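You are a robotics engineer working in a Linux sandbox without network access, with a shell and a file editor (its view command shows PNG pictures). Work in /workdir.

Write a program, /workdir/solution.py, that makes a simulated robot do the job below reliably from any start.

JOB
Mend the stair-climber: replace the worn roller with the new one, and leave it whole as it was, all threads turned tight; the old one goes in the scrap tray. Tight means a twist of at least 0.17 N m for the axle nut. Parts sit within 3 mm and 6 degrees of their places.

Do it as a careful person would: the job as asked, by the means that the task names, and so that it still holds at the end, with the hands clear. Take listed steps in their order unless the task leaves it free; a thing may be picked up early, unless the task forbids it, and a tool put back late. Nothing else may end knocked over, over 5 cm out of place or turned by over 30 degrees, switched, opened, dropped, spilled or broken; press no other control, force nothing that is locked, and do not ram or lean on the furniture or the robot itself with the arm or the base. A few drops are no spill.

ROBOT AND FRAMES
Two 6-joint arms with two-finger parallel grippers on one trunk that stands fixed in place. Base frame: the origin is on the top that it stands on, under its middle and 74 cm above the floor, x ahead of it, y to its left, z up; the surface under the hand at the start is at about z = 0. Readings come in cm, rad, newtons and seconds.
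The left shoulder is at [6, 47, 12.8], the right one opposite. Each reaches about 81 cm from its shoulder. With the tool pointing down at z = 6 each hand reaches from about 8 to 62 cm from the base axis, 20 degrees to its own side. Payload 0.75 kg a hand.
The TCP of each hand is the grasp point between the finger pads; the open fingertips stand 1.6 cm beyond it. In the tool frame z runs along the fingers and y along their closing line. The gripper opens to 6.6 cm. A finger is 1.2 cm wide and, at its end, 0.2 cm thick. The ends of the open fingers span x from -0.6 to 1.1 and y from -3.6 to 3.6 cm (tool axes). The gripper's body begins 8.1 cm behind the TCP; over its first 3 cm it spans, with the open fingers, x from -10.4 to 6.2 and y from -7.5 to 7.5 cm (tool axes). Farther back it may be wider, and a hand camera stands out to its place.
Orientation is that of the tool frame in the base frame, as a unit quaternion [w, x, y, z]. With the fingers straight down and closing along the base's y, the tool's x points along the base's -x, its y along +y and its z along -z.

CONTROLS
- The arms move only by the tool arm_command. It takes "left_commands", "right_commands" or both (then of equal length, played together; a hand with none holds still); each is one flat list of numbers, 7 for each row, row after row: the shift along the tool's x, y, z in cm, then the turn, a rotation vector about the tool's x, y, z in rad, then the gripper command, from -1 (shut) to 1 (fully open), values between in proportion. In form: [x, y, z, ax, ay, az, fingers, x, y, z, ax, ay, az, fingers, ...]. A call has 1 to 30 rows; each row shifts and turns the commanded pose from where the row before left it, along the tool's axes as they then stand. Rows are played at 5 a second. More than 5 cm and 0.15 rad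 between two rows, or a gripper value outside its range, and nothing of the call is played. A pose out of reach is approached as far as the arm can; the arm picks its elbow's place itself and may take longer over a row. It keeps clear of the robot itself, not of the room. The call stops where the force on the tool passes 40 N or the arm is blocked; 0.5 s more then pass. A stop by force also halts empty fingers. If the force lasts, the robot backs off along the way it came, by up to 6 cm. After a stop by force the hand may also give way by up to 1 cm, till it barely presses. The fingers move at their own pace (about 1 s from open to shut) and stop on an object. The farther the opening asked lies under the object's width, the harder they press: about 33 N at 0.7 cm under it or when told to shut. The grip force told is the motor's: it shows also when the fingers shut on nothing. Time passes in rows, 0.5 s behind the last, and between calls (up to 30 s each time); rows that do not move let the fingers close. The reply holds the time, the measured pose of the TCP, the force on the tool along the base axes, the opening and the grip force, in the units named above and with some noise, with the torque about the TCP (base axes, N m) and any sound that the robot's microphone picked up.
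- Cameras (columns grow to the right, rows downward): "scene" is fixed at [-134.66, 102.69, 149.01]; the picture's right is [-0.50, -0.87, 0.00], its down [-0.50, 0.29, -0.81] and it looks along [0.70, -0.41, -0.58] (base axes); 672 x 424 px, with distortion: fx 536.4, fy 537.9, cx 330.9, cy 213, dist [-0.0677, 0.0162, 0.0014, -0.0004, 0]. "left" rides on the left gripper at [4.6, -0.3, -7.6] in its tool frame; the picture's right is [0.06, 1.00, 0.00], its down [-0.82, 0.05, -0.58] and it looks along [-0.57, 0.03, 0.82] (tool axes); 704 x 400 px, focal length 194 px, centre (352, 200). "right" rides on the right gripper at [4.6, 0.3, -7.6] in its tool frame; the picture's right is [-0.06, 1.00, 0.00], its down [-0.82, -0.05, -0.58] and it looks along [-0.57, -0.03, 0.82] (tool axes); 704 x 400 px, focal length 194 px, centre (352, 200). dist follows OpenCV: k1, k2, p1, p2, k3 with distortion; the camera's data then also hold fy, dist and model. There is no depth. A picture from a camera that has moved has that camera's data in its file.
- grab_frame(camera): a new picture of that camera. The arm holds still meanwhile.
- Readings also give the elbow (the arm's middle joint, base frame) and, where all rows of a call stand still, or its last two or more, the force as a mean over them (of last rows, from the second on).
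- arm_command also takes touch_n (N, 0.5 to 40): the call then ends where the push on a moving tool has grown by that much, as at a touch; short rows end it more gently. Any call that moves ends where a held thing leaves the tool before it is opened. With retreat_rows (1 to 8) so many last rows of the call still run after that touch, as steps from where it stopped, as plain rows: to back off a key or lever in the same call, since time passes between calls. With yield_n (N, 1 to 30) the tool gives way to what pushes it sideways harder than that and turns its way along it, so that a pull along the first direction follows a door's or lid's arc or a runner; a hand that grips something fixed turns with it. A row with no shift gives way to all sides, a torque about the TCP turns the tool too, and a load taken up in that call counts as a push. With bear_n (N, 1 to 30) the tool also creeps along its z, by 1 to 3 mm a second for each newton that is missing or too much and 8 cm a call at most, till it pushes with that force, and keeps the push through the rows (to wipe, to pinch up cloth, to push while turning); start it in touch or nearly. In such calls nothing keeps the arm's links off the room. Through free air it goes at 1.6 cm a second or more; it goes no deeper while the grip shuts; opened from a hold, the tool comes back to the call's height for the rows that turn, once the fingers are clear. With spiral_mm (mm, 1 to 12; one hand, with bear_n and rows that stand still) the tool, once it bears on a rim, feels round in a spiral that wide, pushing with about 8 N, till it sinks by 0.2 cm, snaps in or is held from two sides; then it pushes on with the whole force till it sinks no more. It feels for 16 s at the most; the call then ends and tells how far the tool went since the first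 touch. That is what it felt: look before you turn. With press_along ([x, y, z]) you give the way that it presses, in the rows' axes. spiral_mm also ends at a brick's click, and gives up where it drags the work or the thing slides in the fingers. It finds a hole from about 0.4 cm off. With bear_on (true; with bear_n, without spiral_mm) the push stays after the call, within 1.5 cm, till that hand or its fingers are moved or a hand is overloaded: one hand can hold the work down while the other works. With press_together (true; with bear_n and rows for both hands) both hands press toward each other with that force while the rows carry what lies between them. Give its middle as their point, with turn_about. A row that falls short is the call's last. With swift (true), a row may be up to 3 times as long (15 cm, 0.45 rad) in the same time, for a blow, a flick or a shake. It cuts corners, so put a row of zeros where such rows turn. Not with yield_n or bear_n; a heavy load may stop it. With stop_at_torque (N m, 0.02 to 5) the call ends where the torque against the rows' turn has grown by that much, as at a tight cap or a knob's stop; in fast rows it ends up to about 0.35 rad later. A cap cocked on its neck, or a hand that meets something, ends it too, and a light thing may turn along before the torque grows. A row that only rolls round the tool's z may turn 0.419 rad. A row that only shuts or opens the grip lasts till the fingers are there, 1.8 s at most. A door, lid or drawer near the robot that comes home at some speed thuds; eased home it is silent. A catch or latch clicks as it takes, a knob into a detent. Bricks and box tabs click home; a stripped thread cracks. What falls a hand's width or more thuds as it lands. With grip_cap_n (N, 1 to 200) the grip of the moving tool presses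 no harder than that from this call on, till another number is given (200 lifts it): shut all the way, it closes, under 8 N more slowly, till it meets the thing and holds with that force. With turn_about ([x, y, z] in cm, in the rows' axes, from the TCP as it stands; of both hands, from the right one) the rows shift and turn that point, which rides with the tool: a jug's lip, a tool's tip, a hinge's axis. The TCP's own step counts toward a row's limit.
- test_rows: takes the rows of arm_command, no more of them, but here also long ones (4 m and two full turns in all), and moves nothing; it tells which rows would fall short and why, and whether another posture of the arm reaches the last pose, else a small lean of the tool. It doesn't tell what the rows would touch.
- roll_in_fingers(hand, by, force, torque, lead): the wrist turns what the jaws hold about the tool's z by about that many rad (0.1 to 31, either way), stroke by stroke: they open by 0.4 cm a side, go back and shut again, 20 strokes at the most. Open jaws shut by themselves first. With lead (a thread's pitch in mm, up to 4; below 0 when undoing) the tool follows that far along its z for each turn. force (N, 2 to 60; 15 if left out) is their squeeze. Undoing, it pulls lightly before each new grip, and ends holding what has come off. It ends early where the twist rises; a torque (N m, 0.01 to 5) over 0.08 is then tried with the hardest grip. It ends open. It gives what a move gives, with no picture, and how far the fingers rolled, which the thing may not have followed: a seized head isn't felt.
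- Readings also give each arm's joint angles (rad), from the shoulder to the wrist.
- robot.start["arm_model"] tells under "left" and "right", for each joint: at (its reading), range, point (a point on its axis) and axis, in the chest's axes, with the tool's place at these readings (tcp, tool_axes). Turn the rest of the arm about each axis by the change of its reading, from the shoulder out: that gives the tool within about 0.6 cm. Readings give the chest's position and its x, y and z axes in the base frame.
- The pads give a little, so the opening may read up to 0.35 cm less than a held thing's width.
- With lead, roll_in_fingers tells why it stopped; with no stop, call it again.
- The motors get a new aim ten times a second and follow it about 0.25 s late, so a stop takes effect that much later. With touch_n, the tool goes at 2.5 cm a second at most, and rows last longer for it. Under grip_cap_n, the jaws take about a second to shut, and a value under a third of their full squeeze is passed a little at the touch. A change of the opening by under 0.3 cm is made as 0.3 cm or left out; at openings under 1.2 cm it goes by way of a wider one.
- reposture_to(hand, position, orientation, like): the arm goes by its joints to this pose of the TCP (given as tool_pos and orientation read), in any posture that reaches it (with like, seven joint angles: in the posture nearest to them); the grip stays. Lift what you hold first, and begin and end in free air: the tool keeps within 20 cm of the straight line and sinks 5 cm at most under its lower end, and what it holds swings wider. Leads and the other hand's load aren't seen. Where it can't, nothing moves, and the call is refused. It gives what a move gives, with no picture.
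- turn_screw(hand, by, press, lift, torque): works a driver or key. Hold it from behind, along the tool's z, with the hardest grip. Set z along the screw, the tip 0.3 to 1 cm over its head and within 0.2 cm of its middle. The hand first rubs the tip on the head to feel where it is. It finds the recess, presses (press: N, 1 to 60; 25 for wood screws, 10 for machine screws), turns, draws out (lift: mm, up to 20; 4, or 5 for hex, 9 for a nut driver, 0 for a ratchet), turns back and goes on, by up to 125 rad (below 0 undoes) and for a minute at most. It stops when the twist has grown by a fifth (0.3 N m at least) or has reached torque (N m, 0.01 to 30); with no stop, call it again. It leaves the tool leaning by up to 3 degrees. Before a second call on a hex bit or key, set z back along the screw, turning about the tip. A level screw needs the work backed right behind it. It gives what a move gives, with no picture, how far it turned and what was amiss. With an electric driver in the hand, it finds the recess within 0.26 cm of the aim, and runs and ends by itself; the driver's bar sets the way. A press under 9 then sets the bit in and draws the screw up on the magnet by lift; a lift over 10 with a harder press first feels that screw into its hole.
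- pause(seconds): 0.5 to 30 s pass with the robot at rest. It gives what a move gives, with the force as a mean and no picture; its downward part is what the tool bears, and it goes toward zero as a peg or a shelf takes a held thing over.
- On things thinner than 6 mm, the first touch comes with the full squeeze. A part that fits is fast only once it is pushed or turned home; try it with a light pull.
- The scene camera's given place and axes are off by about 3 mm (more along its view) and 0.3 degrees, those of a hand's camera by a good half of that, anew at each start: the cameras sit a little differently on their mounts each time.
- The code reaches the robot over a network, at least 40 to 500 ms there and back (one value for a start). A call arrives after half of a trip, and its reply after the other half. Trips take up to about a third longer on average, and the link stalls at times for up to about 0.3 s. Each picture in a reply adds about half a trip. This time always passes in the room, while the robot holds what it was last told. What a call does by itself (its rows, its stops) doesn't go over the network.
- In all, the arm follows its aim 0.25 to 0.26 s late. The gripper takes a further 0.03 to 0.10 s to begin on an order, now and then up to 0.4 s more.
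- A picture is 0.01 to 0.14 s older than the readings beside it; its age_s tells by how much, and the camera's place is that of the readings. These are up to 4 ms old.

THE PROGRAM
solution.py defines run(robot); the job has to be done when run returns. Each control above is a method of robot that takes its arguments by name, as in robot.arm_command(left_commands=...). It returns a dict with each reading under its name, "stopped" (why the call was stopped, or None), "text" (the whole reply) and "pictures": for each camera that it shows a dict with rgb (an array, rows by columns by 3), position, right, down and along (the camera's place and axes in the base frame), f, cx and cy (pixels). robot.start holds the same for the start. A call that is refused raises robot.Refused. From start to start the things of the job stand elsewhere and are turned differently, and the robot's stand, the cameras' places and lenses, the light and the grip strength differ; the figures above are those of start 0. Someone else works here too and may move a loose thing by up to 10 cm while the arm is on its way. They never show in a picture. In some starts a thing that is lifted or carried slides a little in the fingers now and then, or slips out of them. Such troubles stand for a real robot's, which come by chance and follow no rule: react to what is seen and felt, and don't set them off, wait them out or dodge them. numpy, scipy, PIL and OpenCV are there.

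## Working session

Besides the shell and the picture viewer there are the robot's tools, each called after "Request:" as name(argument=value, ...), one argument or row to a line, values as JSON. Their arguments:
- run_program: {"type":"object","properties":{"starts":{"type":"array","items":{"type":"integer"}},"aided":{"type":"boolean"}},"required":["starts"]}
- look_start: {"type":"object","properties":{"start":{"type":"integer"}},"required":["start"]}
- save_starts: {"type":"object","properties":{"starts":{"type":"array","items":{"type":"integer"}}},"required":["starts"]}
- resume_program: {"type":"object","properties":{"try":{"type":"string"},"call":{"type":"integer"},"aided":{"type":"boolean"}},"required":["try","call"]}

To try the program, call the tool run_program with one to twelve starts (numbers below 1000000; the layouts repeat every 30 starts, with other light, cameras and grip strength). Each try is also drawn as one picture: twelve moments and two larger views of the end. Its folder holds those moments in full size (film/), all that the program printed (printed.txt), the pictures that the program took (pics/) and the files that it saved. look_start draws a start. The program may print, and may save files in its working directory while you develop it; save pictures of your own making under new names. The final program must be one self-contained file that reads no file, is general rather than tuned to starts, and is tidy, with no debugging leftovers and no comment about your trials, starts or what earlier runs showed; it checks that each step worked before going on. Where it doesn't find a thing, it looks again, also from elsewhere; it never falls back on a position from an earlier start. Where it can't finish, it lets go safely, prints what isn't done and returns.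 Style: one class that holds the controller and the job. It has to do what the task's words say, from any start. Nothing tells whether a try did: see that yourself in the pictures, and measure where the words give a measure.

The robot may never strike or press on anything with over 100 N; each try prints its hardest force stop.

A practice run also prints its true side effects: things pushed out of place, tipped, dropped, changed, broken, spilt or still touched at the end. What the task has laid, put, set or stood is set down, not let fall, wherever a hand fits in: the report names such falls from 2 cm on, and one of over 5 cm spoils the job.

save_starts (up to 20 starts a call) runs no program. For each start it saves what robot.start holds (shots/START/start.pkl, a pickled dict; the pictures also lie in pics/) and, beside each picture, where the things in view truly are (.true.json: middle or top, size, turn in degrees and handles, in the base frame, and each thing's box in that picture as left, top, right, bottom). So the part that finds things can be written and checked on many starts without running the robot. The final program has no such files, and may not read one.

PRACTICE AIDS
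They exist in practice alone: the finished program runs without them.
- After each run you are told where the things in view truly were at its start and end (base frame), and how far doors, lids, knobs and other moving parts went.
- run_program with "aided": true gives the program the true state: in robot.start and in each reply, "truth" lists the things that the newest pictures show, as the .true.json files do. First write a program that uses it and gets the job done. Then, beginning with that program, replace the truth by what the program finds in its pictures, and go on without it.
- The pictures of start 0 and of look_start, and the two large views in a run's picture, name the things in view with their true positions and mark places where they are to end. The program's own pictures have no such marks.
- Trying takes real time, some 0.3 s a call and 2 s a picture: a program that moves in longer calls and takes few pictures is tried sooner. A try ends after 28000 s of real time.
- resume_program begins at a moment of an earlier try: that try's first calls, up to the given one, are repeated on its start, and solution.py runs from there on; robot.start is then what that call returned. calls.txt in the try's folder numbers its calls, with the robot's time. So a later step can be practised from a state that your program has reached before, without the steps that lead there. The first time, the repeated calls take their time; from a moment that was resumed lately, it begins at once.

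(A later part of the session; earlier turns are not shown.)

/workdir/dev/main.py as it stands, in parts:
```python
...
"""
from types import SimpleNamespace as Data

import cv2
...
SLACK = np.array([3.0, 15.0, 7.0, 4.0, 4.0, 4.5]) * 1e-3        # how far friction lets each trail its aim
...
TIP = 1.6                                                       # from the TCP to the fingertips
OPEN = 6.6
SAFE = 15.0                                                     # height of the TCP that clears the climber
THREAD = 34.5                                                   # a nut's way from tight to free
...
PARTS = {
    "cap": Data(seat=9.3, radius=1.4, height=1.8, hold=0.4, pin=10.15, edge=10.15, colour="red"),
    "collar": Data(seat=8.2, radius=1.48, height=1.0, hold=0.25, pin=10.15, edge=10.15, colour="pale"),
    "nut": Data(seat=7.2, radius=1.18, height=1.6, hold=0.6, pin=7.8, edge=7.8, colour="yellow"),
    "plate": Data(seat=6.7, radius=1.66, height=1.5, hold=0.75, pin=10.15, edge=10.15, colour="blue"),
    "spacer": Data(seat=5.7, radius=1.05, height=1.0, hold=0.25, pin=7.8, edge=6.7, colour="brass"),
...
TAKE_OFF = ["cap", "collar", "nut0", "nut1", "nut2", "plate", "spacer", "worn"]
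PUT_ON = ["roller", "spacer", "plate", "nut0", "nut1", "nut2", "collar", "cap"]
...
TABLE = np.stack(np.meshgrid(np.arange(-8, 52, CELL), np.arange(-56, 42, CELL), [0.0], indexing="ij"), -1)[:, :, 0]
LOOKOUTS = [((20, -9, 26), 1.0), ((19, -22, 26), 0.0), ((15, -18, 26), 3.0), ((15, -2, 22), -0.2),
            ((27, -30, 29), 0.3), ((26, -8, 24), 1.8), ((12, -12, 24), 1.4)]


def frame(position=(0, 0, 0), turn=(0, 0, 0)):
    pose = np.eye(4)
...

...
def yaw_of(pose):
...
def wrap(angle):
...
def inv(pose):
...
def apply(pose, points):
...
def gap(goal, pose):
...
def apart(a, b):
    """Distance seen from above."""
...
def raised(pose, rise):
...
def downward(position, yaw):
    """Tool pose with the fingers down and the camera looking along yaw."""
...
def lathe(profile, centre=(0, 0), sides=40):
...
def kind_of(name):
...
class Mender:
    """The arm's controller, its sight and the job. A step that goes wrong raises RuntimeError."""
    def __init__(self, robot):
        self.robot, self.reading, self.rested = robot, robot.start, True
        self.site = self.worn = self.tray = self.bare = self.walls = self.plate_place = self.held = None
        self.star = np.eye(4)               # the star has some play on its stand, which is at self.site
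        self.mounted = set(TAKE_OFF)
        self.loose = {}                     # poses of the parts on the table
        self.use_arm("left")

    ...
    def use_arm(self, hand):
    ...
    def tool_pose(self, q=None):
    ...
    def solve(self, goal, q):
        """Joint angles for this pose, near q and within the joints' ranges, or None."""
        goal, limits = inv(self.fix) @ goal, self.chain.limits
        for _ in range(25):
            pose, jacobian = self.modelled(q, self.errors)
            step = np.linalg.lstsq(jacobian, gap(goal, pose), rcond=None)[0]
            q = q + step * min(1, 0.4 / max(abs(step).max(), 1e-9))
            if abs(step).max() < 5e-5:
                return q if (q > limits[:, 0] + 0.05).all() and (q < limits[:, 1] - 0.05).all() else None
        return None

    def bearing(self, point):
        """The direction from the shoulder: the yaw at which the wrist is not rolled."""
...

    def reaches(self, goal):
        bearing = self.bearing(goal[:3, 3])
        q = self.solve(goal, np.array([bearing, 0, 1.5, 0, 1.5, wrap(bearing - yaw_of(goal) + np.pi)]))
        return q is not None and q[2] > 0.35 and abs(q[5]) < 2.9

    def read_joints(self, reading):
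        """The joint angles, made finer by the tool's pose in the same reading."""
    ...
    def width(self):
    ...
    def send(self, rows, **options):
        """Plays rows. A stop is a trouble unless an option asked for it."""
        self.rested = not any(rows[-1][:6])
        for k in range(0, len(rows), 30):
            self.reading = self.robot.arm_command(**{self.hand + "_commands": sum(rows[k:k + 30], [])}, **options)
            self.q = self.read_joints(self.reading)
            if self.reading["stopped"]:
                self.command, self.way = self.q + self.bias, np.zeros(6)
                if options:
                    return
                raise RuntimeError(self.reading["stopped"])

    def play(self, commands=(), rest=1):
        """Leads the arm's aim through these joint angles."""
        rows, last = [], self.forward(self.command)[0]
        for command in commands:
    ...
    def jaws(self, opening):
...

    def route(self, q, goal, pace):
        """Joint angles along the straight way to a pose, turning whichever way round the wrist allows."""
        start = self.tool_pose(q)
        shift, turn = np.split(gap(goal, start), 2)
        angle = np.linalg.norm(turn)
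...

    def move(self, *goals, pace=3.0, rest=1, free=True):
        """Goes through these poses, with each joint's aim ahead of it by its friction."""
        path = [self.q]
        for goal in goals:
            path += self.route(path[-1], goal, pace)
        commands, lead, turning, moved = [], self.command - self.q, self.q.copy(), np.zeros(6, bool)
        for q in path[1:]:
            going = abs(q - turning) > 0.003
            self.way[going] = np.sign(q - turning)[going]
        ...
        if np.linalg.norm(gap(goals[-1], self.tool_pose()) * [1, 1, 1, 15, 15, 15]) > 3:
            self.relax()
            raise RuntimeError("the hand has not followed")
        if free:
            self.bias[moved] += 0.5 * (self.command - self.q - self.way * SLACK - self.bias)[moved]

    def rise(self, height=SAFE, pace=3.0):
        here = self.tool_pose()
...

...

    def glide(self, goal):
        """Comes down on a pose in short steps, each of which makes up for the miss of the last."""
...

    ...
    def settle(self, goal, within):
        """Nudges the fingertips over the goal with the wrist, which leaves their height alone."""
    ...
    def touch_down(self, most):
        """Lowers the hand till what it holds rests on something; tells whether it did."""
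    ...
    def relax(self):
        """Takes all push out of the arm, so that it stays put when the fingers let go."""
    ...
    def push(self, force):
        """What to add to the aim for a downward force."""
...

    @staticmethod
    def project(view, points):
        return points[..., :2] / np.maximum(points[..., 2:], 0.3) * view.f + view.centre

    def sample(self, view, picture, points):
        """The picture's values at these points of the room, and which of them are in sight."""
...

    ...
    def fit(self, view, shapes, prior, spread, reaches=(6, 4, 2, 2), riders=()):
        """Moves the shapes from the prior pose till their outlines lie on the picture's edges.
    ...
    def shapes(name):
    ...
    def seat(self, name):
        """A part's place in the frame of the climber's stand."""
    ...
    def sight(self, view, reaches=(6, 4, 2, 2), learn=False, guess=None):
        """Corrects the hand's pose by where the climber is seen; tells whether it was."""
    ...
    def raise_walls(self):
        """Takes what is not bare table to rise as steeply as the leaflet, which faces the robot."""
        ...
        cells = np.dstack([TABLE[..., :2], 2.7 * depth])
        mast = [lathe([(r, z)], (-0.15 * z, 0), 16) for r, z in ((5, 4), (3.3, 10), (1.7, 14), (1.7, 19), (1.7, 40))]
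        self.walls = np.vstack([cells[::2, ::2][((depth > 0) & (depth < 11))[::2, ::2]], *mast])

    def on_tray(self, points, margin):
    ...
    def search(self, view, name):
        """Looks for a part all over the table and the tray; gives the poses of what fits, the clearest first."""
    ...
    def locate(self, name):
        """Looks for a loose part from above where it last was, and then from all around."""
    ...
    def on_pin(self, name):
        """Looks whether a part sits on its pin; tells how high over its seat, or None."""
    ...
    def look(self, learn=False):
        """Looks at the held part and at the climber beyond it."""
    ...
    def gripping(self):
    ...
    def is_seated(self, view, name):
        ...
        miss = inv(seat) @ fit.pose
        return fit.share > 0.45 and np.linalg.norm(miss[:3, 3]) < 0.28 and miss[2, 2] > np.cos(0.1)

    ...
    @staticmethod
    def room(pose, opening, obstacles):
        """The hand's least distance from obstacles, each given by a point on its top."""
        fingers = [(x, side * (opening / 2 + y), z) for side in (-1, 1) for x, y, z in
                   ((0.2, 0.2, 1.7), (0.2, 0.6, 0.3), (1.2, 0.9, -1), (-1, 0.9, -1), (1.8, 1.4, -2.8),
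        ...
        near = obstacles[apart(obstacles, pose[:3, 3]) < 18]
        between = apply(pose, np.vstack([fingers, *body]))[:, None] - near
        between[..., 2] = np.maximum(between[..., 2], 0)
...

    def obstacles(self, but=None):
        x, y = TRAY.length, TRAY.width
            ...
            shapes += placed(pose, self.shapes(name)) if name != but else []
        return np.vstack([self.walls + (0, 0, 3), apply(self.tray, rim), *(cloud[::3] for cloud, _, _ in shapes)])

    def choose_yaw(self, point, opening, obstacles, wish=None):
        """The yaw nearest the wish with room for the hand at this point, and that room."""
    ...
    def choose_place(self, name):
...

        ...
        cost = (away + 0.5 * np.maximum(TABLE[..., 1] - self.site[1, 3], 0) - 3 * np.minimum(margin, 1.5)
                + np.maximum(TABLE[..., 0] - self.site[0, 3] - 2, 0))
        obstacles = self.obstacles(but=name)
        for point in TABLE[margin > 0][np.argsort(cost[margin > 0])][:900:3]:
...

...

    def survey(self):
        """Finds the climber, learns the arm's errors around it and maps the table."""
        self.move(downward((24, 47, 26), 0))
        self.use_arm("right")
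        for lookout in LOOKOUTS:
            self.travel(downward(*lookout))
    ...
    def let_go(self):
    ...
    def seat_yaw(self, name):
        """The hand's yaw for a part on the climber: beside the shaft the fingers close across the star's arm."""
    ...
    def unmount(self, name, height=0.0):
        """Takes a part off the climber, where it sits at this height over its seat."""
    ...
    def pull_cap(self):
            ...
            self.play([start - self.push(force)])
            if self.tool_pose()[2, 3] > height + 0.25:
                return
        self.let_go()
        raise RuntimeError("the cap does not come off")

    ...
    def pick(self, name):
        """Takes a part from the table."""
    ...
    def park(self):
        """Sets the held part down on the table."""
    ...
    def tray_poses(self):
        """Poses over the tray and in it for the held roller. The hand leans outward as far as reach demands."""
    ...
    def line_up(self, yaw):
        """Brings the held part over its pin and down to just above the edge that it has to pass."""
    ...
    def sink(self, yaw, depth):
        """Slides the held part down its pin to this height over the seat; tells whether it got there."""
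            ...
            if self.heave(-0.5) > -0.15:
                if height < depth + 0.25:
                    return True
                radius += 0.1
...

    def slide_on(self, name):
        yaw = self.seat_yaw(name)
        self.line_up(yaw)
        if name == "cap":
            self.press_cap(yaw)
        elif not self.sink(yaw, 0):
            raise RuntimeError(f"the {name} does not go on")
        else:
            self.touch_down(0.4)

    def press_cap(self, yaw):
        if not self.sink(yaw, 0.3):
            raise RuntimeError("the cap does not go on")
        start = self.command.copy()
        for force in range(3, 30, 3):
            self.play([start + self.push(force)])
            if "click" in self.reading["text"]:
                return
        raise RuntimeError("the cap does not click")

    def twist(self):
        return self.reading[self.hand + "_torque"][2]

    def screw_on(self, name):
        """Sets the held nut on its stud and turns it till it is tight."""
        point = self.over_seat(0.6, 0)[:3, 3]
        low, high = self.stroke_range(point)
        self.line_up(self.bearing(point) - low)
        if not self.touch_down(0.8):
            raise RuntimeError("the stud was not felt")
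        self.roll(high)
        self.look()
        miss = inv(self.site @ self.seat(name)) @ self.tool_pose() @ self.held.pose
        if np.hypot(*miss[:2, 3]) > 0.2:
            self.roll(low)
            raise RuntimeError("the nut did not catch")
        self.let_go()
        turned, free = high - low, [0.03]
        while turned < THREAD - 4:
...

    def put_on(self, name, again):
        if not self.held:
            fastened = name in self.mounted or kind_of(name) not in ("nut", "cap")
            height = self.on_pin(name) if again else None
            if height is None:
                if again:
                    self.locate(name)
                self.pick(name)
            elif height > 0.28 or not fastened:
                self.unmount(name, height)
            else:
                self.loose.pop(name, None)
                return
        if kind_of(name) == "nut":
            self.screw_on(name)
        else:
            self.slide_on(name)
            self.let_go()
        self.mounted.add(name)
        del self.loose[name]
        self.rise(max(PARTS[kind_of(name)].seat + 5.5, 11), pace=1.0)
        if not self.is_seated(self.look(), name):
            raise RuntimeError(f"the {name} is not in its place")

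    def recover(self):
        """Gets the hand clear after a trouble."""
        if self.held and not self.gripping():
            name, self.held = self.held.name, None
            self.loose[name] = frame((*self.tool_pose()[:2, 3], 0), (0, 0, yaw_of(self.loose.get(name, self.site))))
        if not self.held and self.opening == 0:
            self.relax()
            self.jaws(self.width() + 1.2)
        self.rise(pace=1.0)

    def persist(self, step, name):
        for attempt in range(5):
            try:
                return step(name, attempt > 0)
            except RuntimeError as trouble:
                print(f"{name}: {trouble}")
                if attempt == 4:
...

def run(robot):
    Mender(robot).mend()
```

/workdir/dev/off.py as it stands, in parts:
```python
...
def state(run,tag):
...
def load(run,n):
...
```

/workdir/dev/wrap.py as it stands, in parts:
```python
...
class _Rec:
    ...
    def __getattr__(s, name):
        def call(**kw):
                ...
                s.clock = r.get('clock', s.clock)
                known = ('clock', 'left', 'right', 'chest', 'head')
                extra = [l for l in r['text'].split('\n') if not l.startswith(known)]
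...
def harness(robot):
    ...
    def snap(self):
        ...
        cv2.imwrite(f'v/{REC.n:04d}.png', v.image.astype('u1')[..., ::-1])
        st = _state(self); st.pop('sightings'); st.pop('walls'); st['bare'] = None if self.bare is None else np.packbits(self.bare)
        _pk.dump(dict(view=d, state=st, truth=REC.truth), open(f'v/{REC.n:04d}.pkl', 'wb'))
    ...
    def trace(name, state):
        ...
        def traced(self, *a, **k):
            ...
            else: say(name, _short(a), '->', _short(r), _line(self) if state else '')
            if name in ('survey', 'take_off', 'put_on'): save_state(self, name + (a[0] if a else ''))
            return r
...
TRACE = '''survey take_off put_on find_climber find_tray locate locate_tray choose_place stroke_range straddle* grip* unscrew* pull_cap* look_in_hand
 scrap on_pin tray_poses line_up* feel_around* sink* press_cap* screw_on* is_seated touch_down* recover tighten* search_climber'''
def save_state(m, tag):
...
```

Request:
run_program(
  starts=[3],
  aided=true,
)

```text
start 3: the program crashed; ended at 12 s after 6 calls; force stops 0; side effects: none; picture: runs/020_start3/film.png
truly, at the start (base frame, cm): inner star plate middle [12.8, -5.0, 5.4], turned -90.0 degrees; trolley roller middle [16.7, -5.0, 4.7], turned -90.0 degrees; trolley roller middle [8.9, -0.5, 4.7], turned -90.0 degrees; roller middle [6.8, -16.9, 1.0], turned 81.0 degrees; outer star plate middle [12.8, -5.0, 7.5], turned -90.0 degrees; hub collar middle [11.5, -5.0, 8.7], turned -90.0 degrees; axle nut middle [16.7, -5.0, 8.0], turned -90.0 degrees; axle nut middle [8.9, -0.5, 8.0], turned -90.0 degrees; axle nut middle [8.9, -9.5, 8.0], turned -90.0 degrees; hub cap middle [11.5, -5.0, 10.2], turned -90.0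 degrees; worn roller middle [8.9, -9.5, 4.7], turned -90.0 degrees; scrap top [7.0, 16.4, 0.4], turned -61.0 degrees; climber leaflet middle [38.0, 2.0, 13.3], turned -99.0 degrees; scrap tray middle [7.0, 16.4, 1.5], turned -61.0 degrees
truly, at the end (base frame, cm): inner star plate middle [12.8, -5.0, 5.4], turned -90.0 degrees; trolley roller middle [16.7, -5.0, 4.7], turned -90.0 degrees; trolley roller middle [8.9, -0.5, 4.7], turned -90.0 degrees; brass spacer middle [8.9, -0.5, 6.2], turned -90.0 degrees; roller middle [6.8, -16.9, 1.0], turned 81.0 degrees; outer star plate middle [12.8, -5.0, 7.5], turned -90.0 degrees; hub collar middle [11.5, -5.0, 8.7], turned -90.0 degrees; axle nut middle [16.7, -5.0, 8.0], turned -90.0 degrees; axle nut middle [8.9, -0.5, 8.0], turned -90.0 degrees; axle nut middle [8.9, -9.5, 8.0], turned -90.0 degrees; hub cap middle [11.5, -5.0, 10.2], turned -90.0 degrees; worn roller middle [8.9, -9.5, 4.7], turned -90.0 degrees; scrap top [7.0, 16.4, 0.4], turned -61.0 degrees; scrap tray middle [7.0, 16.4, 1.5], turned -61.0 degrees; climber leaflet middle [38.0, 2.0, 13.3], turned -99.0 degrees
None ["right hand out of reach, approached as far as the arm can: row 8 (row 8: the arm would meet the robot's body; short by 0.5 cm and 0.0 rad)", "right joints allow a turn about the tool's z of: [0.698, 0.0]"] ['stopped', 'text', 'clock', 'left_tool_pos', 'left_orientation', 'left_wrist_force', 'left_torque', 'left_width', 'left_finger_force', 'left_joint angles', 'left_elbow', 'right_tool_pos', 'right_orientation', 'right_wrist_force', 'right_torque', 'right_width', 'right_finger_force', 'right_joint angles', 'right_elbow', 'right hand out of reach, approached as far as the arm can', "right joints allow a turn about the tool's z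 of", 'chest position', 'chest axes', 'head pan, tilt', 'truth', 'pictures']
at [ 2.62 -6.46 14.79] 10.3
still [ 2.61 -6.43 14.8 ] ["right joints allow a turn about the tool's z of: [0.698, 0.0]"]
3 back [ 2.6  -6.41 14.81] ["right hand out of reach, approached as far as the arm can: row 1 (row 1: the arm would meet the robot's body; short by 1.0 cm and 0.0 rad)", "right joints allow a turn about the tool's z of: [0.698, 0.0]"]
Traceback (most recent call last):
  File "solution.py", line 1382, in run
    m.reading = robot.reposture_to(hand='right', position=r['right_tool_pos'], orientation=r['right_orientation'], like=r['right_joint angles'])
                ~~~~~~~~~~~~~~~~~~^^^^^^^^^^^^^^^^^^^^^^^^^^^^^^^^^^^^^^^^^^^^^^^^^^^^^^^^^^^^^^^^^^^^^^^^^^^^^^^^^^^^^^^^^^^^^^^^^^^^^^^^^^^^^^
Refused: it found no way there; nothing moved
```

```bash
cd /workdir && grep -n "is_seated" runs/019_*/log.txt | grep collar | cut -c1-80; grep "fit is_seated" runs/019_*/raw.txt | cut -c6-100 | awk '{print}' | column -c 200 | head -40; python3 - <<'E'
import pickle,numpy as np
L=pickle.load(open('/workdir/dev/layouts.pkl','rb'))
print(type(L), list(L)[:2] if isinstance(L,dict) else None); x=L[0]; print(str(x)[:600])
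E
```

```text
runs/019_start0/log.txt:168:[751] is_seated (_,collar) -> True 
runs/019_start1/log.txt:174:[787] is_seated (_,collar) -> False 
runs/019_start1/log.txt:187:[828] is_seated (_,collar) -> False 
runs/019_start1/log.txt:200:[870] is_seated (_,collar) -> False 
runs/019_start1/log.txt:212:[906] is_seated (_,collar) -> False 
runs/019_start1/log.txt:225:[947] is_seated (_,collar) -> False 
runs/019_start16/log.txt:179:[803] is_seated (_,collar) -> False 
runs/019_start16/log.txt:193:[847] is_seated (_,collar) -> False 
runs/019_start16/log.txt:207:[893] is_seated (_,collar) -> False 
runs/019_start3/log.txt:173:[786] is_seated (_,collar) -> True 
runs/019_start9/log.txt:170:[754] is_seated (_,collar) -> True 
<class 'dict'> [0, 1]
{'inner star plate': {'name': 'inner star plate', 'centre': [17.8, -10.0, 5.4], 'size': [11.6, 10.4, 4.8], 'yaw': -90.0, 'tilt': 0, 'foot_top_z': [3.0, 7.8], 'box': [375, 233, 382, 239]}, 'trolley roller': {'name': 'trolley roller', 'centre': [21.7, -10.0, 4.7], 'size': [5.6, 5.5, 2.0], 'yaw': -90.0, 'tilt': 0, 'foot_top_z': [3.7, 5.7], 'box': [363, 223, 372, 233]}, 'roller': {'name': 'roller', 'centre': [2.6, -14.3, 1.0], 'size': [5.6, 5.5, 2.0], 'yaw': -66.0, 'tilt': 0, 'foot_top_z': [0.0, 2.0], 'box': [395, 250, 408, 261]}, 'outer star plate': {'name': 'outer star plate', 'centre': [17.8, -bash: column: command not found
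```

```bash
cd /workdir && cat > dev/t12.py <<'E'
from off import *
import main
L=pickle.load(open('/workdir/dev/layouts.pkl','rb'))
print('roller reach', sorted(round(float(apart(np.array(l['roller']['centre']),np.array([6,-47]))),0) for l in L.values()))
print('roller mast', sorted(round(float(apart(np.array(l['roller']['centre']),np.array([0,0]))),0) for l in L.values()))
print(L[0]['hub collar'], L[0]['hub cap'], L[0]['axle nut'])
old=main.likeness
for run,n in (('019_start0',751),('019_start1',787),('019_start1',828),('019_start16',803),('019_start16',847),('019_start3',786),('019_start9',754)):
    m,v,d=load(run,n); m.sight(v); seat=m.site@m.seat('collar'); o=[]
    for r in (1.48,1.5,1.52,1.55):
        PARTS['collar'].radius=r
        f=m.fit(v,m.shapes('collar'),seat,[0.2,0.2,0.3,0.03,0.03,0.03]); o.append(f'{r}: {f.share:.2f} {(inv(seat)@f.pose)[:3,3]*10}')
    print(run,n,' | '.join(o))
E
cd dev && python3 t12.py
```

```text
roller reach [20.0, 20.0, 22.0, 23.0, 23.0, 24.0, 24.0, 24.0, 24.0, 25.0, 25.0, 25.0, 26.0, 26.0, 26.0, 27.0, 27.0, 28.0, 28.0, 28.0, 29.0, 30.0, 30.0, 31.0, 31.0, 32.0, 33.0, 34.0, 44.0, 51.0]
roller mast [15.0, 16.0, 18.0, 19.0, 20.0, 21.0, 24.0, 25.0, 25.0, 26.0, 27.0, 27.0, 29.0, 29.0, 29.0, 31.0, 32.0, 32.0, 33.0, 33.0, 34.0, 35.0, 35.0, 36.0, 37.0, 38.0, 39.0, 40.0, 42.0, 52.0]
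{'name': 'hub collar', 'centre': [16.5, -10.0, 8.7], 'size': [3.0, 3.0, 1.0], 'yaw': -90.0, 'tilt': 0, 'foot_top_z': [8.2, 9.2], 'box': [400, 222, 411, 229]} {'name': 'hub cap', 'centre': [16.5, -10.0, 10.2], 'size': [2.8, 2.8, 1.8], 'yaw': -90.0, 'tilt': 0, 'foot_top_z': [9.3, 11.1], 'box': [373, 222, 380, 227]} {'name': 'axle nut', 'centre': [21.7, -10.0, 8.0], 'size': [2.5, 2.5, 1.6], 'yaw': -90.0, 'tilt': 0, 'foot_top_z': [7.2, 8.8], 'box': [367, 219, 373, 224]}
019_start0 751 1.48: 0.76 [-0.21 -0.47  2.15] | 1.5: 0.76 [-0.1  -0.02  0.75] | 1.52: 0.73 [ 0.02  0.44 -0.7 ] | 1.55: 0.71 [ 0.2   1.1  -2.81]
019_start1 787 1.48: 0.89 [0.2  0.09 3.07] | 1.5: 0.89 [0.43 0.5  1.69] | 1.52: 0.86 [0.68 0.93 0.21] | 1.55: 0.89 [ 1.03  1.54 -1.84]
019_start1 828 1.48: 0.78 [-0.24 -0.33  3.09] | 1.5: 0.76 [-0.    0.07  1.7 ] | 1.52: 0.75 [0.22 0.49 0.29] | 1.55: 0.72 [ 0.55  1.11 -1.81]
019_start16 803 1.48: 0.76 [ 0.12 -0.2   3.22] | 1.5: 0.76 [0.26 0.23 1.8 ] | 1.52: 0.74 [0.37 0.67 0.42] | 1.55: 0.69 [ 0.55  1.3  -1.61]
019_start16 847 1.48: 0.69 [-0.11 -0.36  3.21] | 1.5: 0.68 [0.02 0.07 1.92] | 1.52: 0.64 [0.2  0.51 0.46] | 1.55: 0.56 [ 0.44  1.17 -1.62]
019_start3 786 1.48: 0.73 [ 0.11 -0.2   2.62] | 1.5: 0.72 [0.2  0.3  1.23] | 1.52: 0.73 [ 0.28  0.81 -0.15] | 1.55: 0.63 [ 0.43  1.57 -2.29]
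019_start9 754 1.48: 0.73 [-0.28  0.68  2.59] | 1.5: 0.72 [-0.12  1.12  1.22] | 1.52: 0.71 [ 0.04  1.55 -0.13] | 1.55: 0.71 [ 0.31  2.22 -2.23]
```

```bash
cd /workdir && cat > dev/seatstat.py <<'E'
import sys,re,glob,collections,numpy as np
D=collections.defaultdict(list); T=collections.defaultdict(list)
for d in sorted(glob.glob(f'runs/{sys.argv[1]}_*')):
    names={}
    for l in open(d+'/log.txt'):
        m=re.match(r'\[(\d+)\] is_seated \(_,(\w+)\)',l)
        if m: names[m[1]]=m[2].rstrip('012')
    last=None
    for l in open(d+'/raw.txt'):
        if 'touch_down<slide_on' in l and 'PART' in l: last=float(re.search(r'PART \[(.*?)\]',l)[1].split()[2])
        m=re.match(r'\[(\d+)\] +fit is_seated (\S+) (\d+) d \[(.*?)\] \[(.*?)\]',l)
        if m and m[1] in names:
            v=[float(x) for x in m[4].split()]; D[names[m[1]]].append((float(m[2]),np.hypot(*v[:2]),v[2]))
            if last is not None: T[names[m[1]]].append(last); last=None
for k,v in D.items():
    v=np.array(v); print(k,len(v),'share',v[:,0].min(),v[:,0].mean().round(2),'xy max',v[:,1].max().round(1),'z',v[:,2].min(),v[:,2].mean().round(1),v[:,2].max(),'felt',T[k][:12])
E
python3 dev/seatstat.py 019
```

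```text
roller 6 share 0.81 0.87 xy max 0.4 z 0.2 0.4 0.6 felt [1.0, 0.9, 1.2, 0.9, 0.5, -0.0]
spacer 6 share 0.66 0.74 xy max 1.1 z -2.7 -0.6 0.6 felt [0.9, -1.0, -0.5, 1.0, -0.9, -0.6]
plate 6 share 0.69 0.74 xy max 1.6 z -0.5 -0.0 0.3 felt [0.7, 1.4, 0.8, 0.8, 0.4, 0.5]
nut 18 share 0.73 0.9 xy max 0.9 z 0.1 1.0 2.3 felt []
collar 11 share 0.63 0.78 xy max 1.4 z 2.1 2.9 3.2 felt [2.0, 2.4, 2.1, 2.5, 2.4, 2.3, 2.1, 2.0, 2.3, 2.1, 2.3]
```

```bash
cd /workdir && cat > dev/t13.py <<'E'
from off import *
m=state('019_start3','put_oncollar')
mast=np.vstack([lathe([(r, z)], (-0.15 * z, 0), 16) for r, z in ((5, 4), (3.3, 10), (1.7, 14), (1.7, 19), (1.7, 24), (1.7, 29), (1.7, 40))])
print(m.room(downward((2.62,-6.46,14.79),2.0),6.6,mast))
for tip,j6 in (((-11.98,-6.52,15.65),-0.40),((-16.99,-2.49,12.71),-1.96),((-11.42,-7.29,12.64),-3.04),((-18.56,-2.66,0.2),-2.14),((-18.78,-2.68,13.01),-2.14),((-10.54,-7.13,16.17),-0.05)):
    p=apply(m.site,tip)+(0,0,1.6); print(p, m.room(downward(p,m.bearing(p)-j6),4.2,mast))
for z in (2,6,15,20):
    print(z,[r for r in range(4,64) if m.reaches(downward((6+r*0.6,-47+r*0.8,z),0.9))][::1][0:1], [r for r in range(4,64) if m.reaches(downward((6+r*0.6,-47+r*0.8,z),0.9))][-1])
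print(m.chain.limits)
E
cd dev && python3 t13.py
```

```text
0.16282273634352706
[  0.26 -11.4   17.25] 0.29102707653418336
[-4.79 -7.42 14.31] 0.17362766049842246
[  0.83 -12.16  14.24] 5.097501449825348
[-6.36 -7.61  1.8 ] 0.23051794487289273
[-6.58 -7.63 14.61] 0.5648569703039306
[  1.71 -11.99  17.77] 1.0676064127326805
2 [4] 59
6 [4] 58
15 [4] 56
20 [4] 53
[[-3.05  3.05]
 [-1.82  1.22]
 [ 0.03  3.11]
 [-3.05  3.05]
 [-1.83  2.2 ]
 [-3.05  3.05]]
```

```bash
cd /workdir && python3 - <<'E'
import re
s=open('dev/main.py').read()
def rep(a,b,n=1):
    global s
    assert s.count(a)==n,(s.count(a),a)
    s=s.replace(a,b)
rep('radius=1.48, height=1.0','radius=1.52, height=1.0')
rep('''            ((27, -30, 29), 0.3), ((26, -8, 24), 1.8), ((12, -12, 24), 1.4)]
''','''            ((27, -30, 29), 0.3), ((26, -8, 24), 1.8), ((12, -12, 24), 1.4)]
WAYPOINTS = [(18, -17, SAFE), (16, -4, SAFE), (13, -27, SAFE)]
MAST = [(5, 4), (3.3, 10), (1.7, 14), (1.7, 19), (1.7, 24), (1.7, 29), (1.7, 40)]       # radius at each height
''')
rep('''        self.site = self.worn = self.tray = self.bare = self.walls = self.plate_place = self.held = None
''','''        self.site = self.worn = self.tray = self.bare = self.plate_place = self.held = None
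        self.walls = self.mast = np.vstack([lathe([(r, z)], (-0.15 * z, 0), 16) for r, z in MAST])
        self.cap_is_fast = True
''')
rep('''        """Joint angles for this pose, near q and within the joints' ranges, or None."""
        goal, limits = inv(self.fix) @ goal, self.chain.limits
''','''        """Joint angles for this pose near q, or None. All but the wrist's roll are within their ranges."""
        goal, (low, high) = inv(self.fix) @ goal, self.chain.limits.T
''')
rep('''                return q if (q > limits[:, 0] + 0.05).all() and (q < limits[:, 1] - 0.05).all() else None
''','''                return q if ((q > low + 0.05) & (q < high - 0.05))[:5].all() else None
''')
rep('''    def reaches(self, goal):
        bearing = self.bearing(goal[:3, 3])
        q = self.solve(goal, np.array([bearing, 0, 1.5, 0, 1.5, wrap(bearing - yaw_of(goal) + np.pi)]))
        return q is not None and q[2] > 0.35 and abs(q[5]) < 2.9
''','''    def posture(self, goal):
        """Joint angles for this pose with the elbow up, or None."""
        bearing = self.bearing(goal[:3, 3])
        q = self.solve(goal, np.array([bearing, 0, 1.5, 0, 1.5, bearing - yaw_of(goal) + np.pi]))
        return None if q is None or abs(wrap(q[5])) > 3.03 else np.r_[q[:5], wrap(q[5])]

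    def reaches(self, goal):
        q = self.posture(goal)
        return q is not None and q[2] > 0.35 and abs(q[5]) < 2.9
''')
rep('''            self.q = self.read_joints(self.reading)
            if self.reading["stopped"]:
                self.command, self.way = self.q + self.bias, np.zeros(6)
                if options:
                    return
                raise RuntimeError(self.reading["stopped"])
''','''            self.q = self.read_joints(self.reading)
            text = self.reading["text"]
            for sound in re.findall("snap|click|pop", "".join(re.findall("heard:.*", text))):
                self.cap_is_fast = sound != "pop"
            if self.reading["stopped"] or "out of reach" in text:
                self.command, self.way = self.q + self.bias, np.zeros(6)
                if options and self.reading["stopped"]:
                    return
                raise RuntimeError((self.reading["stopped"] or "the arm fell short").split(" (the")[0])
''')
rep('from types import SimpleNamespace as Data\n','import re\nfrom types import SimpleNamespace as Data\n')
a=s.index('    def route('); b=s.index('    def move(')
s=s[:a]+'''    def route(self, q, goals, pace):
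        """Joint angles from q along straight ways through these poses, with the wrist rolling as its range allows."""
        path = [q]
        for goal in goals:
            start, roll, end = self.tool_pose(path[-1]), path[-1][5], self.posture(goal)
            if end is None:
                raise RuntimeError("a pose is out of reach")
            shift, turn = np.split(gap(goal, start), 2)
            count = int(max(np.linalg.norm(shift) / pace, np.linalg.norm(turn) / 0.135, abs(end[5] - roll) / 0.135)) + 1
            for share in np.r_[np.arange(1, count), count - 0.2, count] / count:
                pose = frame(turn=turn * share) @ start
                pose[:3, 3] = start[:3, 3] + shift * share
                q = self.solve(pose, q)
                if q is None:
                    raise RuntimeError("a way is out of reach")
                path.append(np.r_[q[:5], roll + share * (end[5] - roll)])
            q = path[-1]
        return path[1:]

'''+s[b:]
rep('''        path = [self.q]
        for goal in goals:
            path += self.route(path[-1], goal, pace)
        commands, lead''','''        commands, lead''')
rep("        for q in path[1:]:\n            going","        for q in self.route(self.q, goals, pace):\n            going")
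a=s.index('    def rise('); b=s.index('    def glide(')
s=s[:a]+'''    def above(self, pose, height):
        """The same pose at this height, drawn in toward the shoulder as far as reach demands."""
        bearing = self.bearing(pose[:3, 3])
        poses = [frame((-draw * np.cos(bearing), -draw * np.sin(bearing), height - pose[2, 3])) @ pose
                 for draw in range(8)]
        return next((high for high in poses if (q := self.posture(high)) is not None and q[2] > 0.3), poses[0])

    def rise(self, height=SAFE, pace=3.0):
        here = self.tool_pose()
        if here[2, 3] < height - 0.6:
            self.move(self.above(here, height), pace=pace, rest=0, free=False)

    def squeeze(self, goals):
        """How much room is wanting, summed along the way through these poses."""
        load = apply(self.held.pose, self.points(self.shapes(self.held.name))) if self.held else np.zeros((0, 3))
        try:
            path = self.route(self.q, goals, 3.0)
        except RuntimeError:
            return np.inf
        return sum(max(3 - self.room(self.tool_pose(q), self.width(), self.walls, load), 0) ** 2 for q in path)

    def travel(self, goal):
        """Goes up, across above the climber and down; by way of an open place where the straight way is tight."""
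        self.rise()
        self.fix = np.eye(4)
        way = [self.above(goal, SAFE) if goal[2, 3] < SAFE - 0.5 else goal]
        if self.squeeze(way) > 1 and self.posture(way[0]) is not None:
            rolls = self.q[5], self.posture(way[0])[5]
            detours = [[downward(point, self.bearing(point) - roll) for roll in rolls] + way for point in WAYPOINTS]
            way = min([way] + detours, key=lambda goals: self.squeeze(goals) + 0.4 * len(goals))
        self.move(*way, *([] if way[-1] is goal else [goal]), rest=2)

'''+s[b:]
rep('''        mast = [lathe([(r, z)], (-0.15 * z, 0), 16) for r, z in ((5, 4), (3.3, 10), (1.7, 14), (1.7, 19), (1.7, 40))]
        self.walls = np.vstack([cells[::2, ::2][((depth > 0) & (depth < 11))[::2, ::2]], *mast])
''','''        self.walls = np.vstack([cells[::2, ::2][((depth > 0) & (depth < 11))[::2, ::2]], self.mast])
''')
rep("np.linalg.norm(miss[:3, 3]) < 0.28 and","np.linalg.norm(miss[:3, 3]) < 0.42 and")
rep('''    def room(pose, opening, obstacles):
        """The hand's least distance from obstacles, each given by a point on its top."""
''','''    def room(pose, opening, obstacles, load=np.zeros((0, 3))):
        """The least distance of the hand and its load from obstacles, each given by a point on its top."""
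''')
rep("np.vstack([fingers, *body]))","np.vstack([fingers, *body, load]))")
rep('''    def obstacles(self, but=None):''','''    @staticmethod
    def points(shapes):
        return np.vstack([cloud[::3] for cloud, _, _ in shapes])

    def obstacles(self, but=None):''')
rep("*(cloud[::3] for cloud, _, _ in shapes)])","self.points(shapes)])")
rep('''                + np.maximum(TABLE[..., 0] - self.site[0, 3] - 2, 0))
''','''                + 0.5 * np.maximum(TABLE[..., 0] - self.site[0, 3] - 2, 0)
                + 1.5 * (np.maximum(reach - 43, 0) + np.maximum(20 - apart(TABLE, (-2, 0)), 0)))
''')
rep("if height < depth + 0.25:\n                    return True","if height < depth + 0.3:\n                    return True")
a=s.index('    def slide_on('); b=s.index('    def twist(')
s=s[:a]+'''    def slide_on(self, name):
        """Slides the held part onto its pin and lets go of it."""
        yaw = self.seat_yaw(name)
        self.line_up(yaw)
        if not self.sink(yaw, 0.3 if name == "cap" else 0):
            raise RuntimeError(f"the {name} does not go on")
        if name == "cap":
            self.press(25)
        else:
            self.touch_down(0.4)
        self.let_go()

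    def press(self, most):
        """Presses on the cap harder and harder, till it snaps home or the force reads this much."""
        start, floor = self.command.copy(), self.tool_pose()[2, 3] - 0.5
        for force in np.arange(2, 26, 2.0):
            if self.cap_is_fast or self.reading[self.hand + "_wrist_force"][2] > most or self.tool_pose()[2, 3] < floor:
                break
            self.play([start + self.push(force)])
        self.relax()

    def press_home(self):
        """Presses on the cap's top with the fingertips, which bear more than a grip on its sides."""
        top = self.site[:3, 3] + (0, 0, PARTS["cap"].seat + PARTS["cap"].height + TIP)
        goal = downward(top, self.seat_yaw("cap")) @ frame((-0.23, 0, 0))
        self.travel(raised(goal, 2.5))
        self.look()
        self.jaws(0.4)
        self.glide(raised(goal, 0.6))
        self.settle(goal, 0.1)
        if self.touch_down(1.0):
            self.press(34)
        self.rise(SAFE + 1)
        self.jaws(OPEN)
        if not self.cap_is_fast:
            raise RuntimeError("the cap does not snap home")

'''+s[b:]
rep('''            if self.tool_pose()[2, 3] > height + 0.25:
                return
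''','''            if self.tool_pose()[2, 3] > height + 0.25:
                self.cap_is_fast = False
                return
''')
rep('''                self.relax()
                self.jaws(3.6)
                return
''','''                self.relax()
                self.jaws(3.6)
                if turned < THREAD - 12:
                    raise RuntimeError("the nut is cocked")
                return
''')
a=s.index('    def put_on('); b=s.index('def run(')
s=s[:a]+'''    def put_on(self, name, again):
        if not self.held:
            fastened = name in self.mounted or kind_of(name) != "nut"
            height = self.on_pin(name) if again else None
            if height is None:
                if again:
                    self.locate(name)
                self.pick(name)
            elif height > 0.42 or not fastened:
                self.unmount(name, height)
        if self.held:
            if kind_of(name) == "nut":
                self.screw_on(name)
            else:
                self.slide_on(name)
            self.mounted.add(name)
            self.rise(max(PARTS[kind_of(name)].seat + 5.5, 11), pace=1.0)
            if not self.is_seated(self.look(), name):
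                raise RuntimeError(f"the {name} is not in its place")
        if name == "cap" and not self.cap_is_fast:
            self.press_home()
        self.loose.pop(name, None)

    def recover(self):
        """Gets the hand clear after a trouble."""
        if self.held and not self.gripping():
            name, self.held = self.held.name, None
            self.loose[name] = frame((*self.tool_pose()[:2, 3], 0), (0, 0, yaw_of(self.loose.get(name, self.site))))
        if not self.held and self.opening == 0:
            self.relax()
            self.jaws(self.width() + 1.2)
        self.rise(pace=1.0)

    def persist(self, task, step):
        """Tries a step till it works; tells whether it did."""
        for attempt in range(6):
            try:
                if attempt:
                    self.recover()
                step(attempt > 0)
                return True
            except (RuntimeError, self.robot.Refused) as trouble:
                print(f"{task}: {trouble}")
        return False

    def withdraw(self, _):
        """Sets down what the hand still holds and draws it back."""
        if self.held:
            self.park()
        self.travel(downward(*LOOKOUTS[1]))

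    def mend(self):
        steps = [("find the things", self.survey)]
        steps += [(f"take off the {name}", partial(self.take_off, name)) for name in TAKE_OFF]
        steps += [(f"put on the {name}", partial(self.put_on, name)) for name in PUT_ON]
        while steps and self.persist(*steps[0]):
            steps.pop(0)
        self.persist("draw back", self.withdraw)
        print("Not done: " + ", ".join(task for task, _ in steps) if steps else "The stair-climber is mended.")


'''+s[b:]
rep('import re\n','import re\nfrom functools import partial\n')
rep('''    def survey(self):
        """Finds the climber, learns the arm's errors around it and maps the table."""
        self.move(downward((24, 47, 26), 0))
        self.use_arm("right")
''','''    def survey(self, _):
        """Finds the climber, learns the arm's errors around it and maps the table."""
        if self.hand == "left":
            self.move(downward((24, 47, 26), 0))
            self.use_arm("right")
''')
open('dev/main.py','w').write(s)
w=open('dev/wrap.py').read()
w=w.replace("known = ('clock', 'left', 'right', 'chest', 'head')","known = ('clock', 'left', 'right_', 'right joints', 'chest', 'head', 'stops so')")
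w=w.replace("press_cap*","press* press_home*").replace("save_state(self, name + (a[0] if a else ''))","save_state(self, name + (a[0] if name != 'survey' else ''))")
w=w.replace("st.pop('sightings'); st.pop('walls');","st.pop('sightings'); st.pop('walls'); st.pop('mast');")
open('dev/wrap.py','w').write(w)
E
cat dev/t9.py
```

```text
import sys,time; sys.path.insert(0,'/workdir/dev')
from off import *
L=pickle.load(open('/workdir/dev/layouts.pkl','rb')); ims=[]
class Rb: pass
for run in [f'016_start{s}' for s in (1,2,3,5,8,9,11)]+[f'017_start{s}' for s in (0,10,16,28)]:
    s=int(run.split('start')[1]); _,st=pickle.load(open(f'/workdir/runs/{run}/state_cal.pkl','rb')); R=st['arms']['right']
    rb=Rb(); rb.start=pickle.load(open(f'/workdir/shots/{s}/start.pkl','rb')); m=Mender(rb); m.use_arm('right'); m.errors=R.errors; m.mount=R.mount; m.site=st['site']; m.worn=2
    views=[load(run,n)[1] for n in range(4,19,2)]
    for v in views: v.camera=m.modelled(v.q,m.errors)[0]@m.mount
    t=time.time(); m.map_table(views); ok=m.find_tray(views); off=m.site[:2,3]-np.array(L[s]['inner star plate']['centre'][:2])+(1.3,0)
    if not ok: print(s,'no tray'); continue
    m.raise_walls(); found=[p for v in views[::-1] for p in m.search(v,'roller')]
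    T=L[s].get('scrap tray')
    print(s,'tray',m.tray[:2,3]-off-T['centre'][:2] if T else m.tray[:2,3],round((np.degrees(yaw_of(m.tray))-T['yaw']+90)%180-90) if T else '','roller',[np.round(p[:3,3]-np.r_[off+L[s]['roller']['centre'][:2],0],1).tolist() for p in found],round(time.time()-t,1),end=' ')
    if not found: print(); continue
    m.loose['roller']=found[0]; m.bare|=apart(TABLE,found[0][:3,3])<4.5; m.raise_walls(); t=time.time()
    m.plate_place=m.choose_place('plate')[0]; marks=[]
    for name in TAKE_OFF[:-1]:
        m.mounted.remove(name); p,y=m.choose_place(name); m.loose[name]=frame(p); marks.append((p,6.5 if name=='plate' else 1.4,y))
    print(round(time.time()-t,1),[np.round(m.stroke_range((m.site@m.seat(f'nut{k}'))[:3,3]+(0,0,2.3)),1).tolist() for k in range(3)],end=' ')
    m.mounted.remove('worn'); m.held=Data(name='worn',pose=frame((0.1,0,2.1))@np.diag([-1.,1,-1,1])); t=time.time()
    try: P=m.tray_poses(); marks.append(((P[2]@m.held.pose)[:3,3],2.8,None)); print('lean',round(np.degrees(np.arccos(-P[2][2,2]))),round(m.room(P[2],6.2,m.obstacles()),1),round(time.time()-t,1),end=' ')
    except RuntimeError as e: print(e,end=' ')
    y,r=m.choose_yaw(found[0][:3,3]+(0,0,2.1),6.6,m.obstacles(but='roller')); print('pick room',round(r,1)); marks.append((found[0][:3,3],2.8,y))
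    F=L[s].get('climber leaflet')
    if F:
        P=frame((*(F['centre'][:2]+off),0),(0,0,np.radians(F['yaw']+90))); x,y=np.meshgrid(np.arange(0,9.7,0.25),np.arange(-21,21.1,1)); W=apply(P,np.c_[x.ravel()-9.65,y.ravel(),x.ravel()*2.75])
        R=[]
        for k in range(3):
            p=(m.site@m.seat(f'nut{k}'))[:3,3]+(0,0,2.3); lo,hi=m.stroke_range(p); R.append(min(m.room(downward(p,m.bearing(p)-a),3.4,W) for a in np.arange(lo,hi+.01,0.15)))
        print('   TRUE room nuts',np.round(R,1),'parks',np.round([m.room(downward(np.array(p)+(0,0,2),y),5,W) for p,r,y in marks if y is not None],1))
    ims.append(topview(m,marks,2))
grid(ims,4)
```

```bash
cd /workdir && python3 - <<'E'
s=open('dev/main.py').read()
a='''    def withdraw(self, _):
        """Sets down what the hand still holds and draws it back."""
        if self.held:
            self.park()
'''
b='''    def withdraw(self, again):
        """Sets down what the hand still holds and draws it back."""
        if self.held and not again:
            self.park()
        elif self.held:
            self.touch_down(SAFE)
            self.let_go()
'''
assert a in s
open('dev/main.py','w').write(s.replace(a,b))
E
cat > dev/t14.py <<'E'
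from off import *
import time
def play(self,commands=(),rest=1):
    for c in commands:
        assert abs(c[5]-self.command[5])<0.3, (c,self.command)
        self.command=c; self.q=c.copy(); self.trace.append(self.tool_pose())
Mender.play=play; Mender.width=lambda s:4.2
import main; main.SLACK[:]=0
rng=np.random.default_rng(0)
for run in ('019_start3','019_start8','019_start9','019_start16'):
    m=state(run,'take_offspacer'); m.mast=np.vstack([lathe([(r, z)], (-0.15 * z, 0), 16) for r, z in MAST]); m.raise_walls(); m.bias[:]=0
    m.held=Data(name='worn',pose=frame((0.1,0,2.1))@np.diag([-1.,1,-1,1])); m.mounted.discard('worn'); high=m.tray_poses()[0]; m.held=None
    P={'hub':downward(m.site[:3,3]+(0,0,12),m.seat_yaw('cap')),'tray':high}
    for n,p in {**{k:v[:3,3] for k,v in m.loose.items() if k in('roller','cap','collar')},'mast':np.array([-6.3,-7.6,0]),'far':np.array([6+57*np.cos(.3),-47+57*np.sin(.3),0])}.items():
        P[n]=downward(p+(0,0,4.5),m.choose_yaw(p+(0,0,2),4.2,m.obstacles(but=n))[0])
    out=[]
    for a in P:
        for b in P:
            if a==b: continue
            m.q=m.posture(P[a]); m.command=m.q.copy(); m.trace=[]; t=time.time()
            try: m.travel(P[b])
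            except RuntimeError as e: out.append(f'{a}>{b}:{e}'); continue
            r=min(m.room(p,4.2,m.walls) for p in m.trace); e=min(m.room(P[k],4.2,m.walls) for k in (a,b))
            if r<min(e,2.5)-0.2 or time.time()-t>1.5: out.append(f'{a}>{b}:{r:.1f}/{e:.1f} n{len(m.trace)} {time.time()-t:.1f}s')
    print(run,out)
E
cd dev && python3 t14.py && python3 t9.py 2>&1 | cut -c1-250
```

```text
019_start3 ['hub>far:0.9/5.9 n36 0.2s', 'tray>far:0.9/5.9 n39 0.2s', 'roller>far:0.9/5.8 n35 0.2s', 'cap>far:0.9/3.7 n56 0.3s', 'collar>far:0.9/5.9 n39 0.2s', 'far>hub:0.9/5.9 n36 0.2s', 'far>tray:0.9/5.9 n39 0.2s', 'far>roller:0.9/5.8 n35 0.2s', 'far>cap:0.9/3.7 n56 0.3s', 'far>collar:0.9/5.9 n39 0.2s']
019_start8 ['hub>far:0.0/4.4 n30 0.2s', 'tray>far:0.0/4.4 n35 0.2s', 'roller>far:0.1/4.4 n30 0.2s', 'cap>far:0.0/4.1 n31 0.2s', 'collar>far:0.0/4.4 n39 0.2s', 'mast>far:0.1/0.7 n55 0.3s', 'far>hub:0.0/4.4 n29 0.2s', 'far>tray:0.0/4.4 n35 0.2s', 'far>roller:0.1/4.4 n30 0.2s', 'far>cap:0.0/4.1 n31 0.2s', 'far>collar:0.0/4.4 n39 0.2s', 'far>mast:0.1/0.7 n55 0.3s']
019_start9 []
019_start16 ['hub>far:1.1/5.9 n33 0.2s', 'tray>far:1.1/5.9 n40 0.2s', 'roller>far:2.2/5.9 n23 0.1s', 'cap>far:1.1/4.5 n39 0.2s', 'collar>far:1.1/5.9 n41 0.2s', 'far>hub:1.1/5.9 n34 0.2s', 'far>tray:1.1/5.9 n40 0.2s', 'far>roller:2.2/5.9 n23 0.1s', 'far>cap:1.1/4.5 n39 0.2s', 'far>collar:1.1/5.9 n41 0.2s']
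1 tray [ 0.22 -0.02] 1 roller [[0.0, 0.0, -0.0], [-0.0, 0.1, 0.0], [-0.1, 0.1, -0.0], [-0.1, 0.0, -0.0]] 0.3 0.4 [[-2.8, 2.8], [-2.8, 2.8], [-2.8, 2.8]] lean 10 1.9 0.3 pick room 3.0
   TRUE room nuts [ 4.8 10.  10. ] parks [ 9.8 10.   3.3 10.   1.8 10.   9.5 10. ]
2 tray [0.82 0.47] -2 roller [[-0.0, 0.3, -0.0], [-0.1, 0.3, -0.0], [-0.2, 0.4, -0.0], [-0.3, 0.1, -0.0], [-0.2, 0.2, -0.1], [-0.3, 0.2, -0.0], [-0.1, 0.3, -0.0]] 0.3 0.3 [[-2.8, 2.8], [-2.8, 2.8], [-2.8, 2.8]] lean 0 2.1 0.2 pick room 2.6
   TRUE room nuts [ 9. 10. 10.] parks [10.   5.3 10.  10.  10.  10.  10.  10. ]
3 tray [-0.37 -0.2 ] 1 roller [[0.3, -0.0, -0.0], [0.1, 0.1, -0.0], [0.2, 0.1, -0.0], [0.1, -0.0, -0.0], [0.2, -0.1, -0.1], [0.3, -0.0, 0.1], [0.2, -0.0, -0.0]] 0.3 3.2 [[-2.8, 2.8], [-1.1, 2.8], [-2.8, 2.8]] lean 10 1.8 0.3 pick room 2.6
   TRUE room nuts [ 5.7 10.  10. ] parks [10.  10.   1.9 10.   2.1  2.7 10.  10. ]
5 tray [0.1  0.15] 1 roller [[0.2, -0.1, -0.0], [0.2, 0.1, -0.0], [0.1, 0.1, -0.0], [0.0, -0.0, -0.0], [-0.0, -0.1, -0.0], [0.1, -0.1, -0.0], [0.1, 0.0, -0.0]] 0.3 3.3 [[-2.8, 2.8], [-2.8, 2.8], [-2.8, 2.8]] lean 10 1.6 0.3 pick room 2.9
   TRUE room nuts [ 2.2 10.  10. ] parks [ 3.4  5.6 10.  10.  10.  10.   3.  10. ]
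8 tray [ 6.11 16.16]  roller [[-0.1, -0.0, -0.0], [-0.0, 0.0, 0.0], [-0.1, -0.0, 0.1], [-0.0, 0.2, -0.0]] 0.3 1.2 [[-2.8, 0.3], [-2.8, 2.8], [-2.8, 2.8]] lean 10 2.0 0.3 pick room 2.7
   TRUE room nuts [ 4.  10.   8.6] parks [10.  10.  10.   3.7  5.4  5.2 10.  10. ]
9 tray [0.34 0.13] -1 roller [[0.0, 0.1, -0.0], [-0.1, -0.1, -0.0], [-0.0, -0.2, -0.0], [0.1, -0.1, 0.0], [0.0, -0.2, -0.0], [-0.1, -0.1, -0.0]] 0.3 0.3 [[-2.8, 2.8], [-2.8, 2.8], [-2.8, 2.8]] lean 40 1.7 1.0 pick room 1.8
   TRUE room nuts [10. 10. 10.] parks [10.   7.6 10.  10.   7.9 10.   6.   3.4]
11 tray [0.54 0.11] -1 roller [[-0.8, 0.2, 0.0], [-0.9, 0.1, 0.0], [-0.9, 0.0, 0.0]] 0.3 0.4 [[-2.8, 2.8], [-2.8, 2.8], [-2.8, 2.8]] lean 10 2.3 0.3 pick room 1.3
   TRUE room nuts [ 4.3 10.  10. ] parks [10.  10.   3.6 10.  10.  10.  10.  10. ]
0 tray [-0.08 -0.08] 0 roller [[0.1, 0.0, -0.0], [0.0, 0.2, -0.0], [0.0, -0.1, 0.0], [0.1, -0.0, -0.0], [0.1, -0.0, 0.0]] 0.3 1.6 [[-2.8, 2.8], [-2.8, 2.8], [-2.8, 2.8]] lean 20 1.8 0.4 pick room 2.6
   TRUE room nuts [ 3.6 10.  10. ] parks [10.   3.6 10.  10.   3.1 10.  10.  10. ]
10 tray [ 0.37 -0.13] 0 roller [[-0.2, 0.0, -0.0], [-0.1, 0.1, -0.0], [-0.2, 0.0, -0.0]] 0.3 0.3 [[-2.8, 2.8], [-2.8, 2.8], [-2.8, 2.8]] lean 40 1.7 1.1 pick room 2.8
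   TRUE room nuts [ 5.4 10.  10. ] parks [ 4.6 10.   6.2  3.7  3.2 10.  10.   4.6]
16 tray [-0.04  0.  ] 0 roller [[0.0, -0.1, 0.0], [-0.0, 0.2, -0.0], [-0.1, 0.1, -0.0]] 0.3 3.2 [[-2.8, 2.8], [-2.8, 2.8], [-2.8, 2.8]] lean 20 1.8 0.5 pick room 2.9
   TRUE room nuts [ 6.2 10.  10. ] parks [ 7.4  3.8 10.  10.  10.  10.   6.4 10. ]
28 tray [24.47 13.28]  roller [[0.1, 0.1, 0.0], [-0.0, 0.2, -0.0], [-0.0, -0.0, -0.0], [-0.0, -0.1, 0.0], [-0.1, -0.0, 0.0], [-0.1, 0.1, -0.0]] 0.3 0.3 [[-2.8, 2.8], [-2.8, 2.8], [-2.8, 2.8]] lean 10 2.0 0.3 pick room 2.5
```

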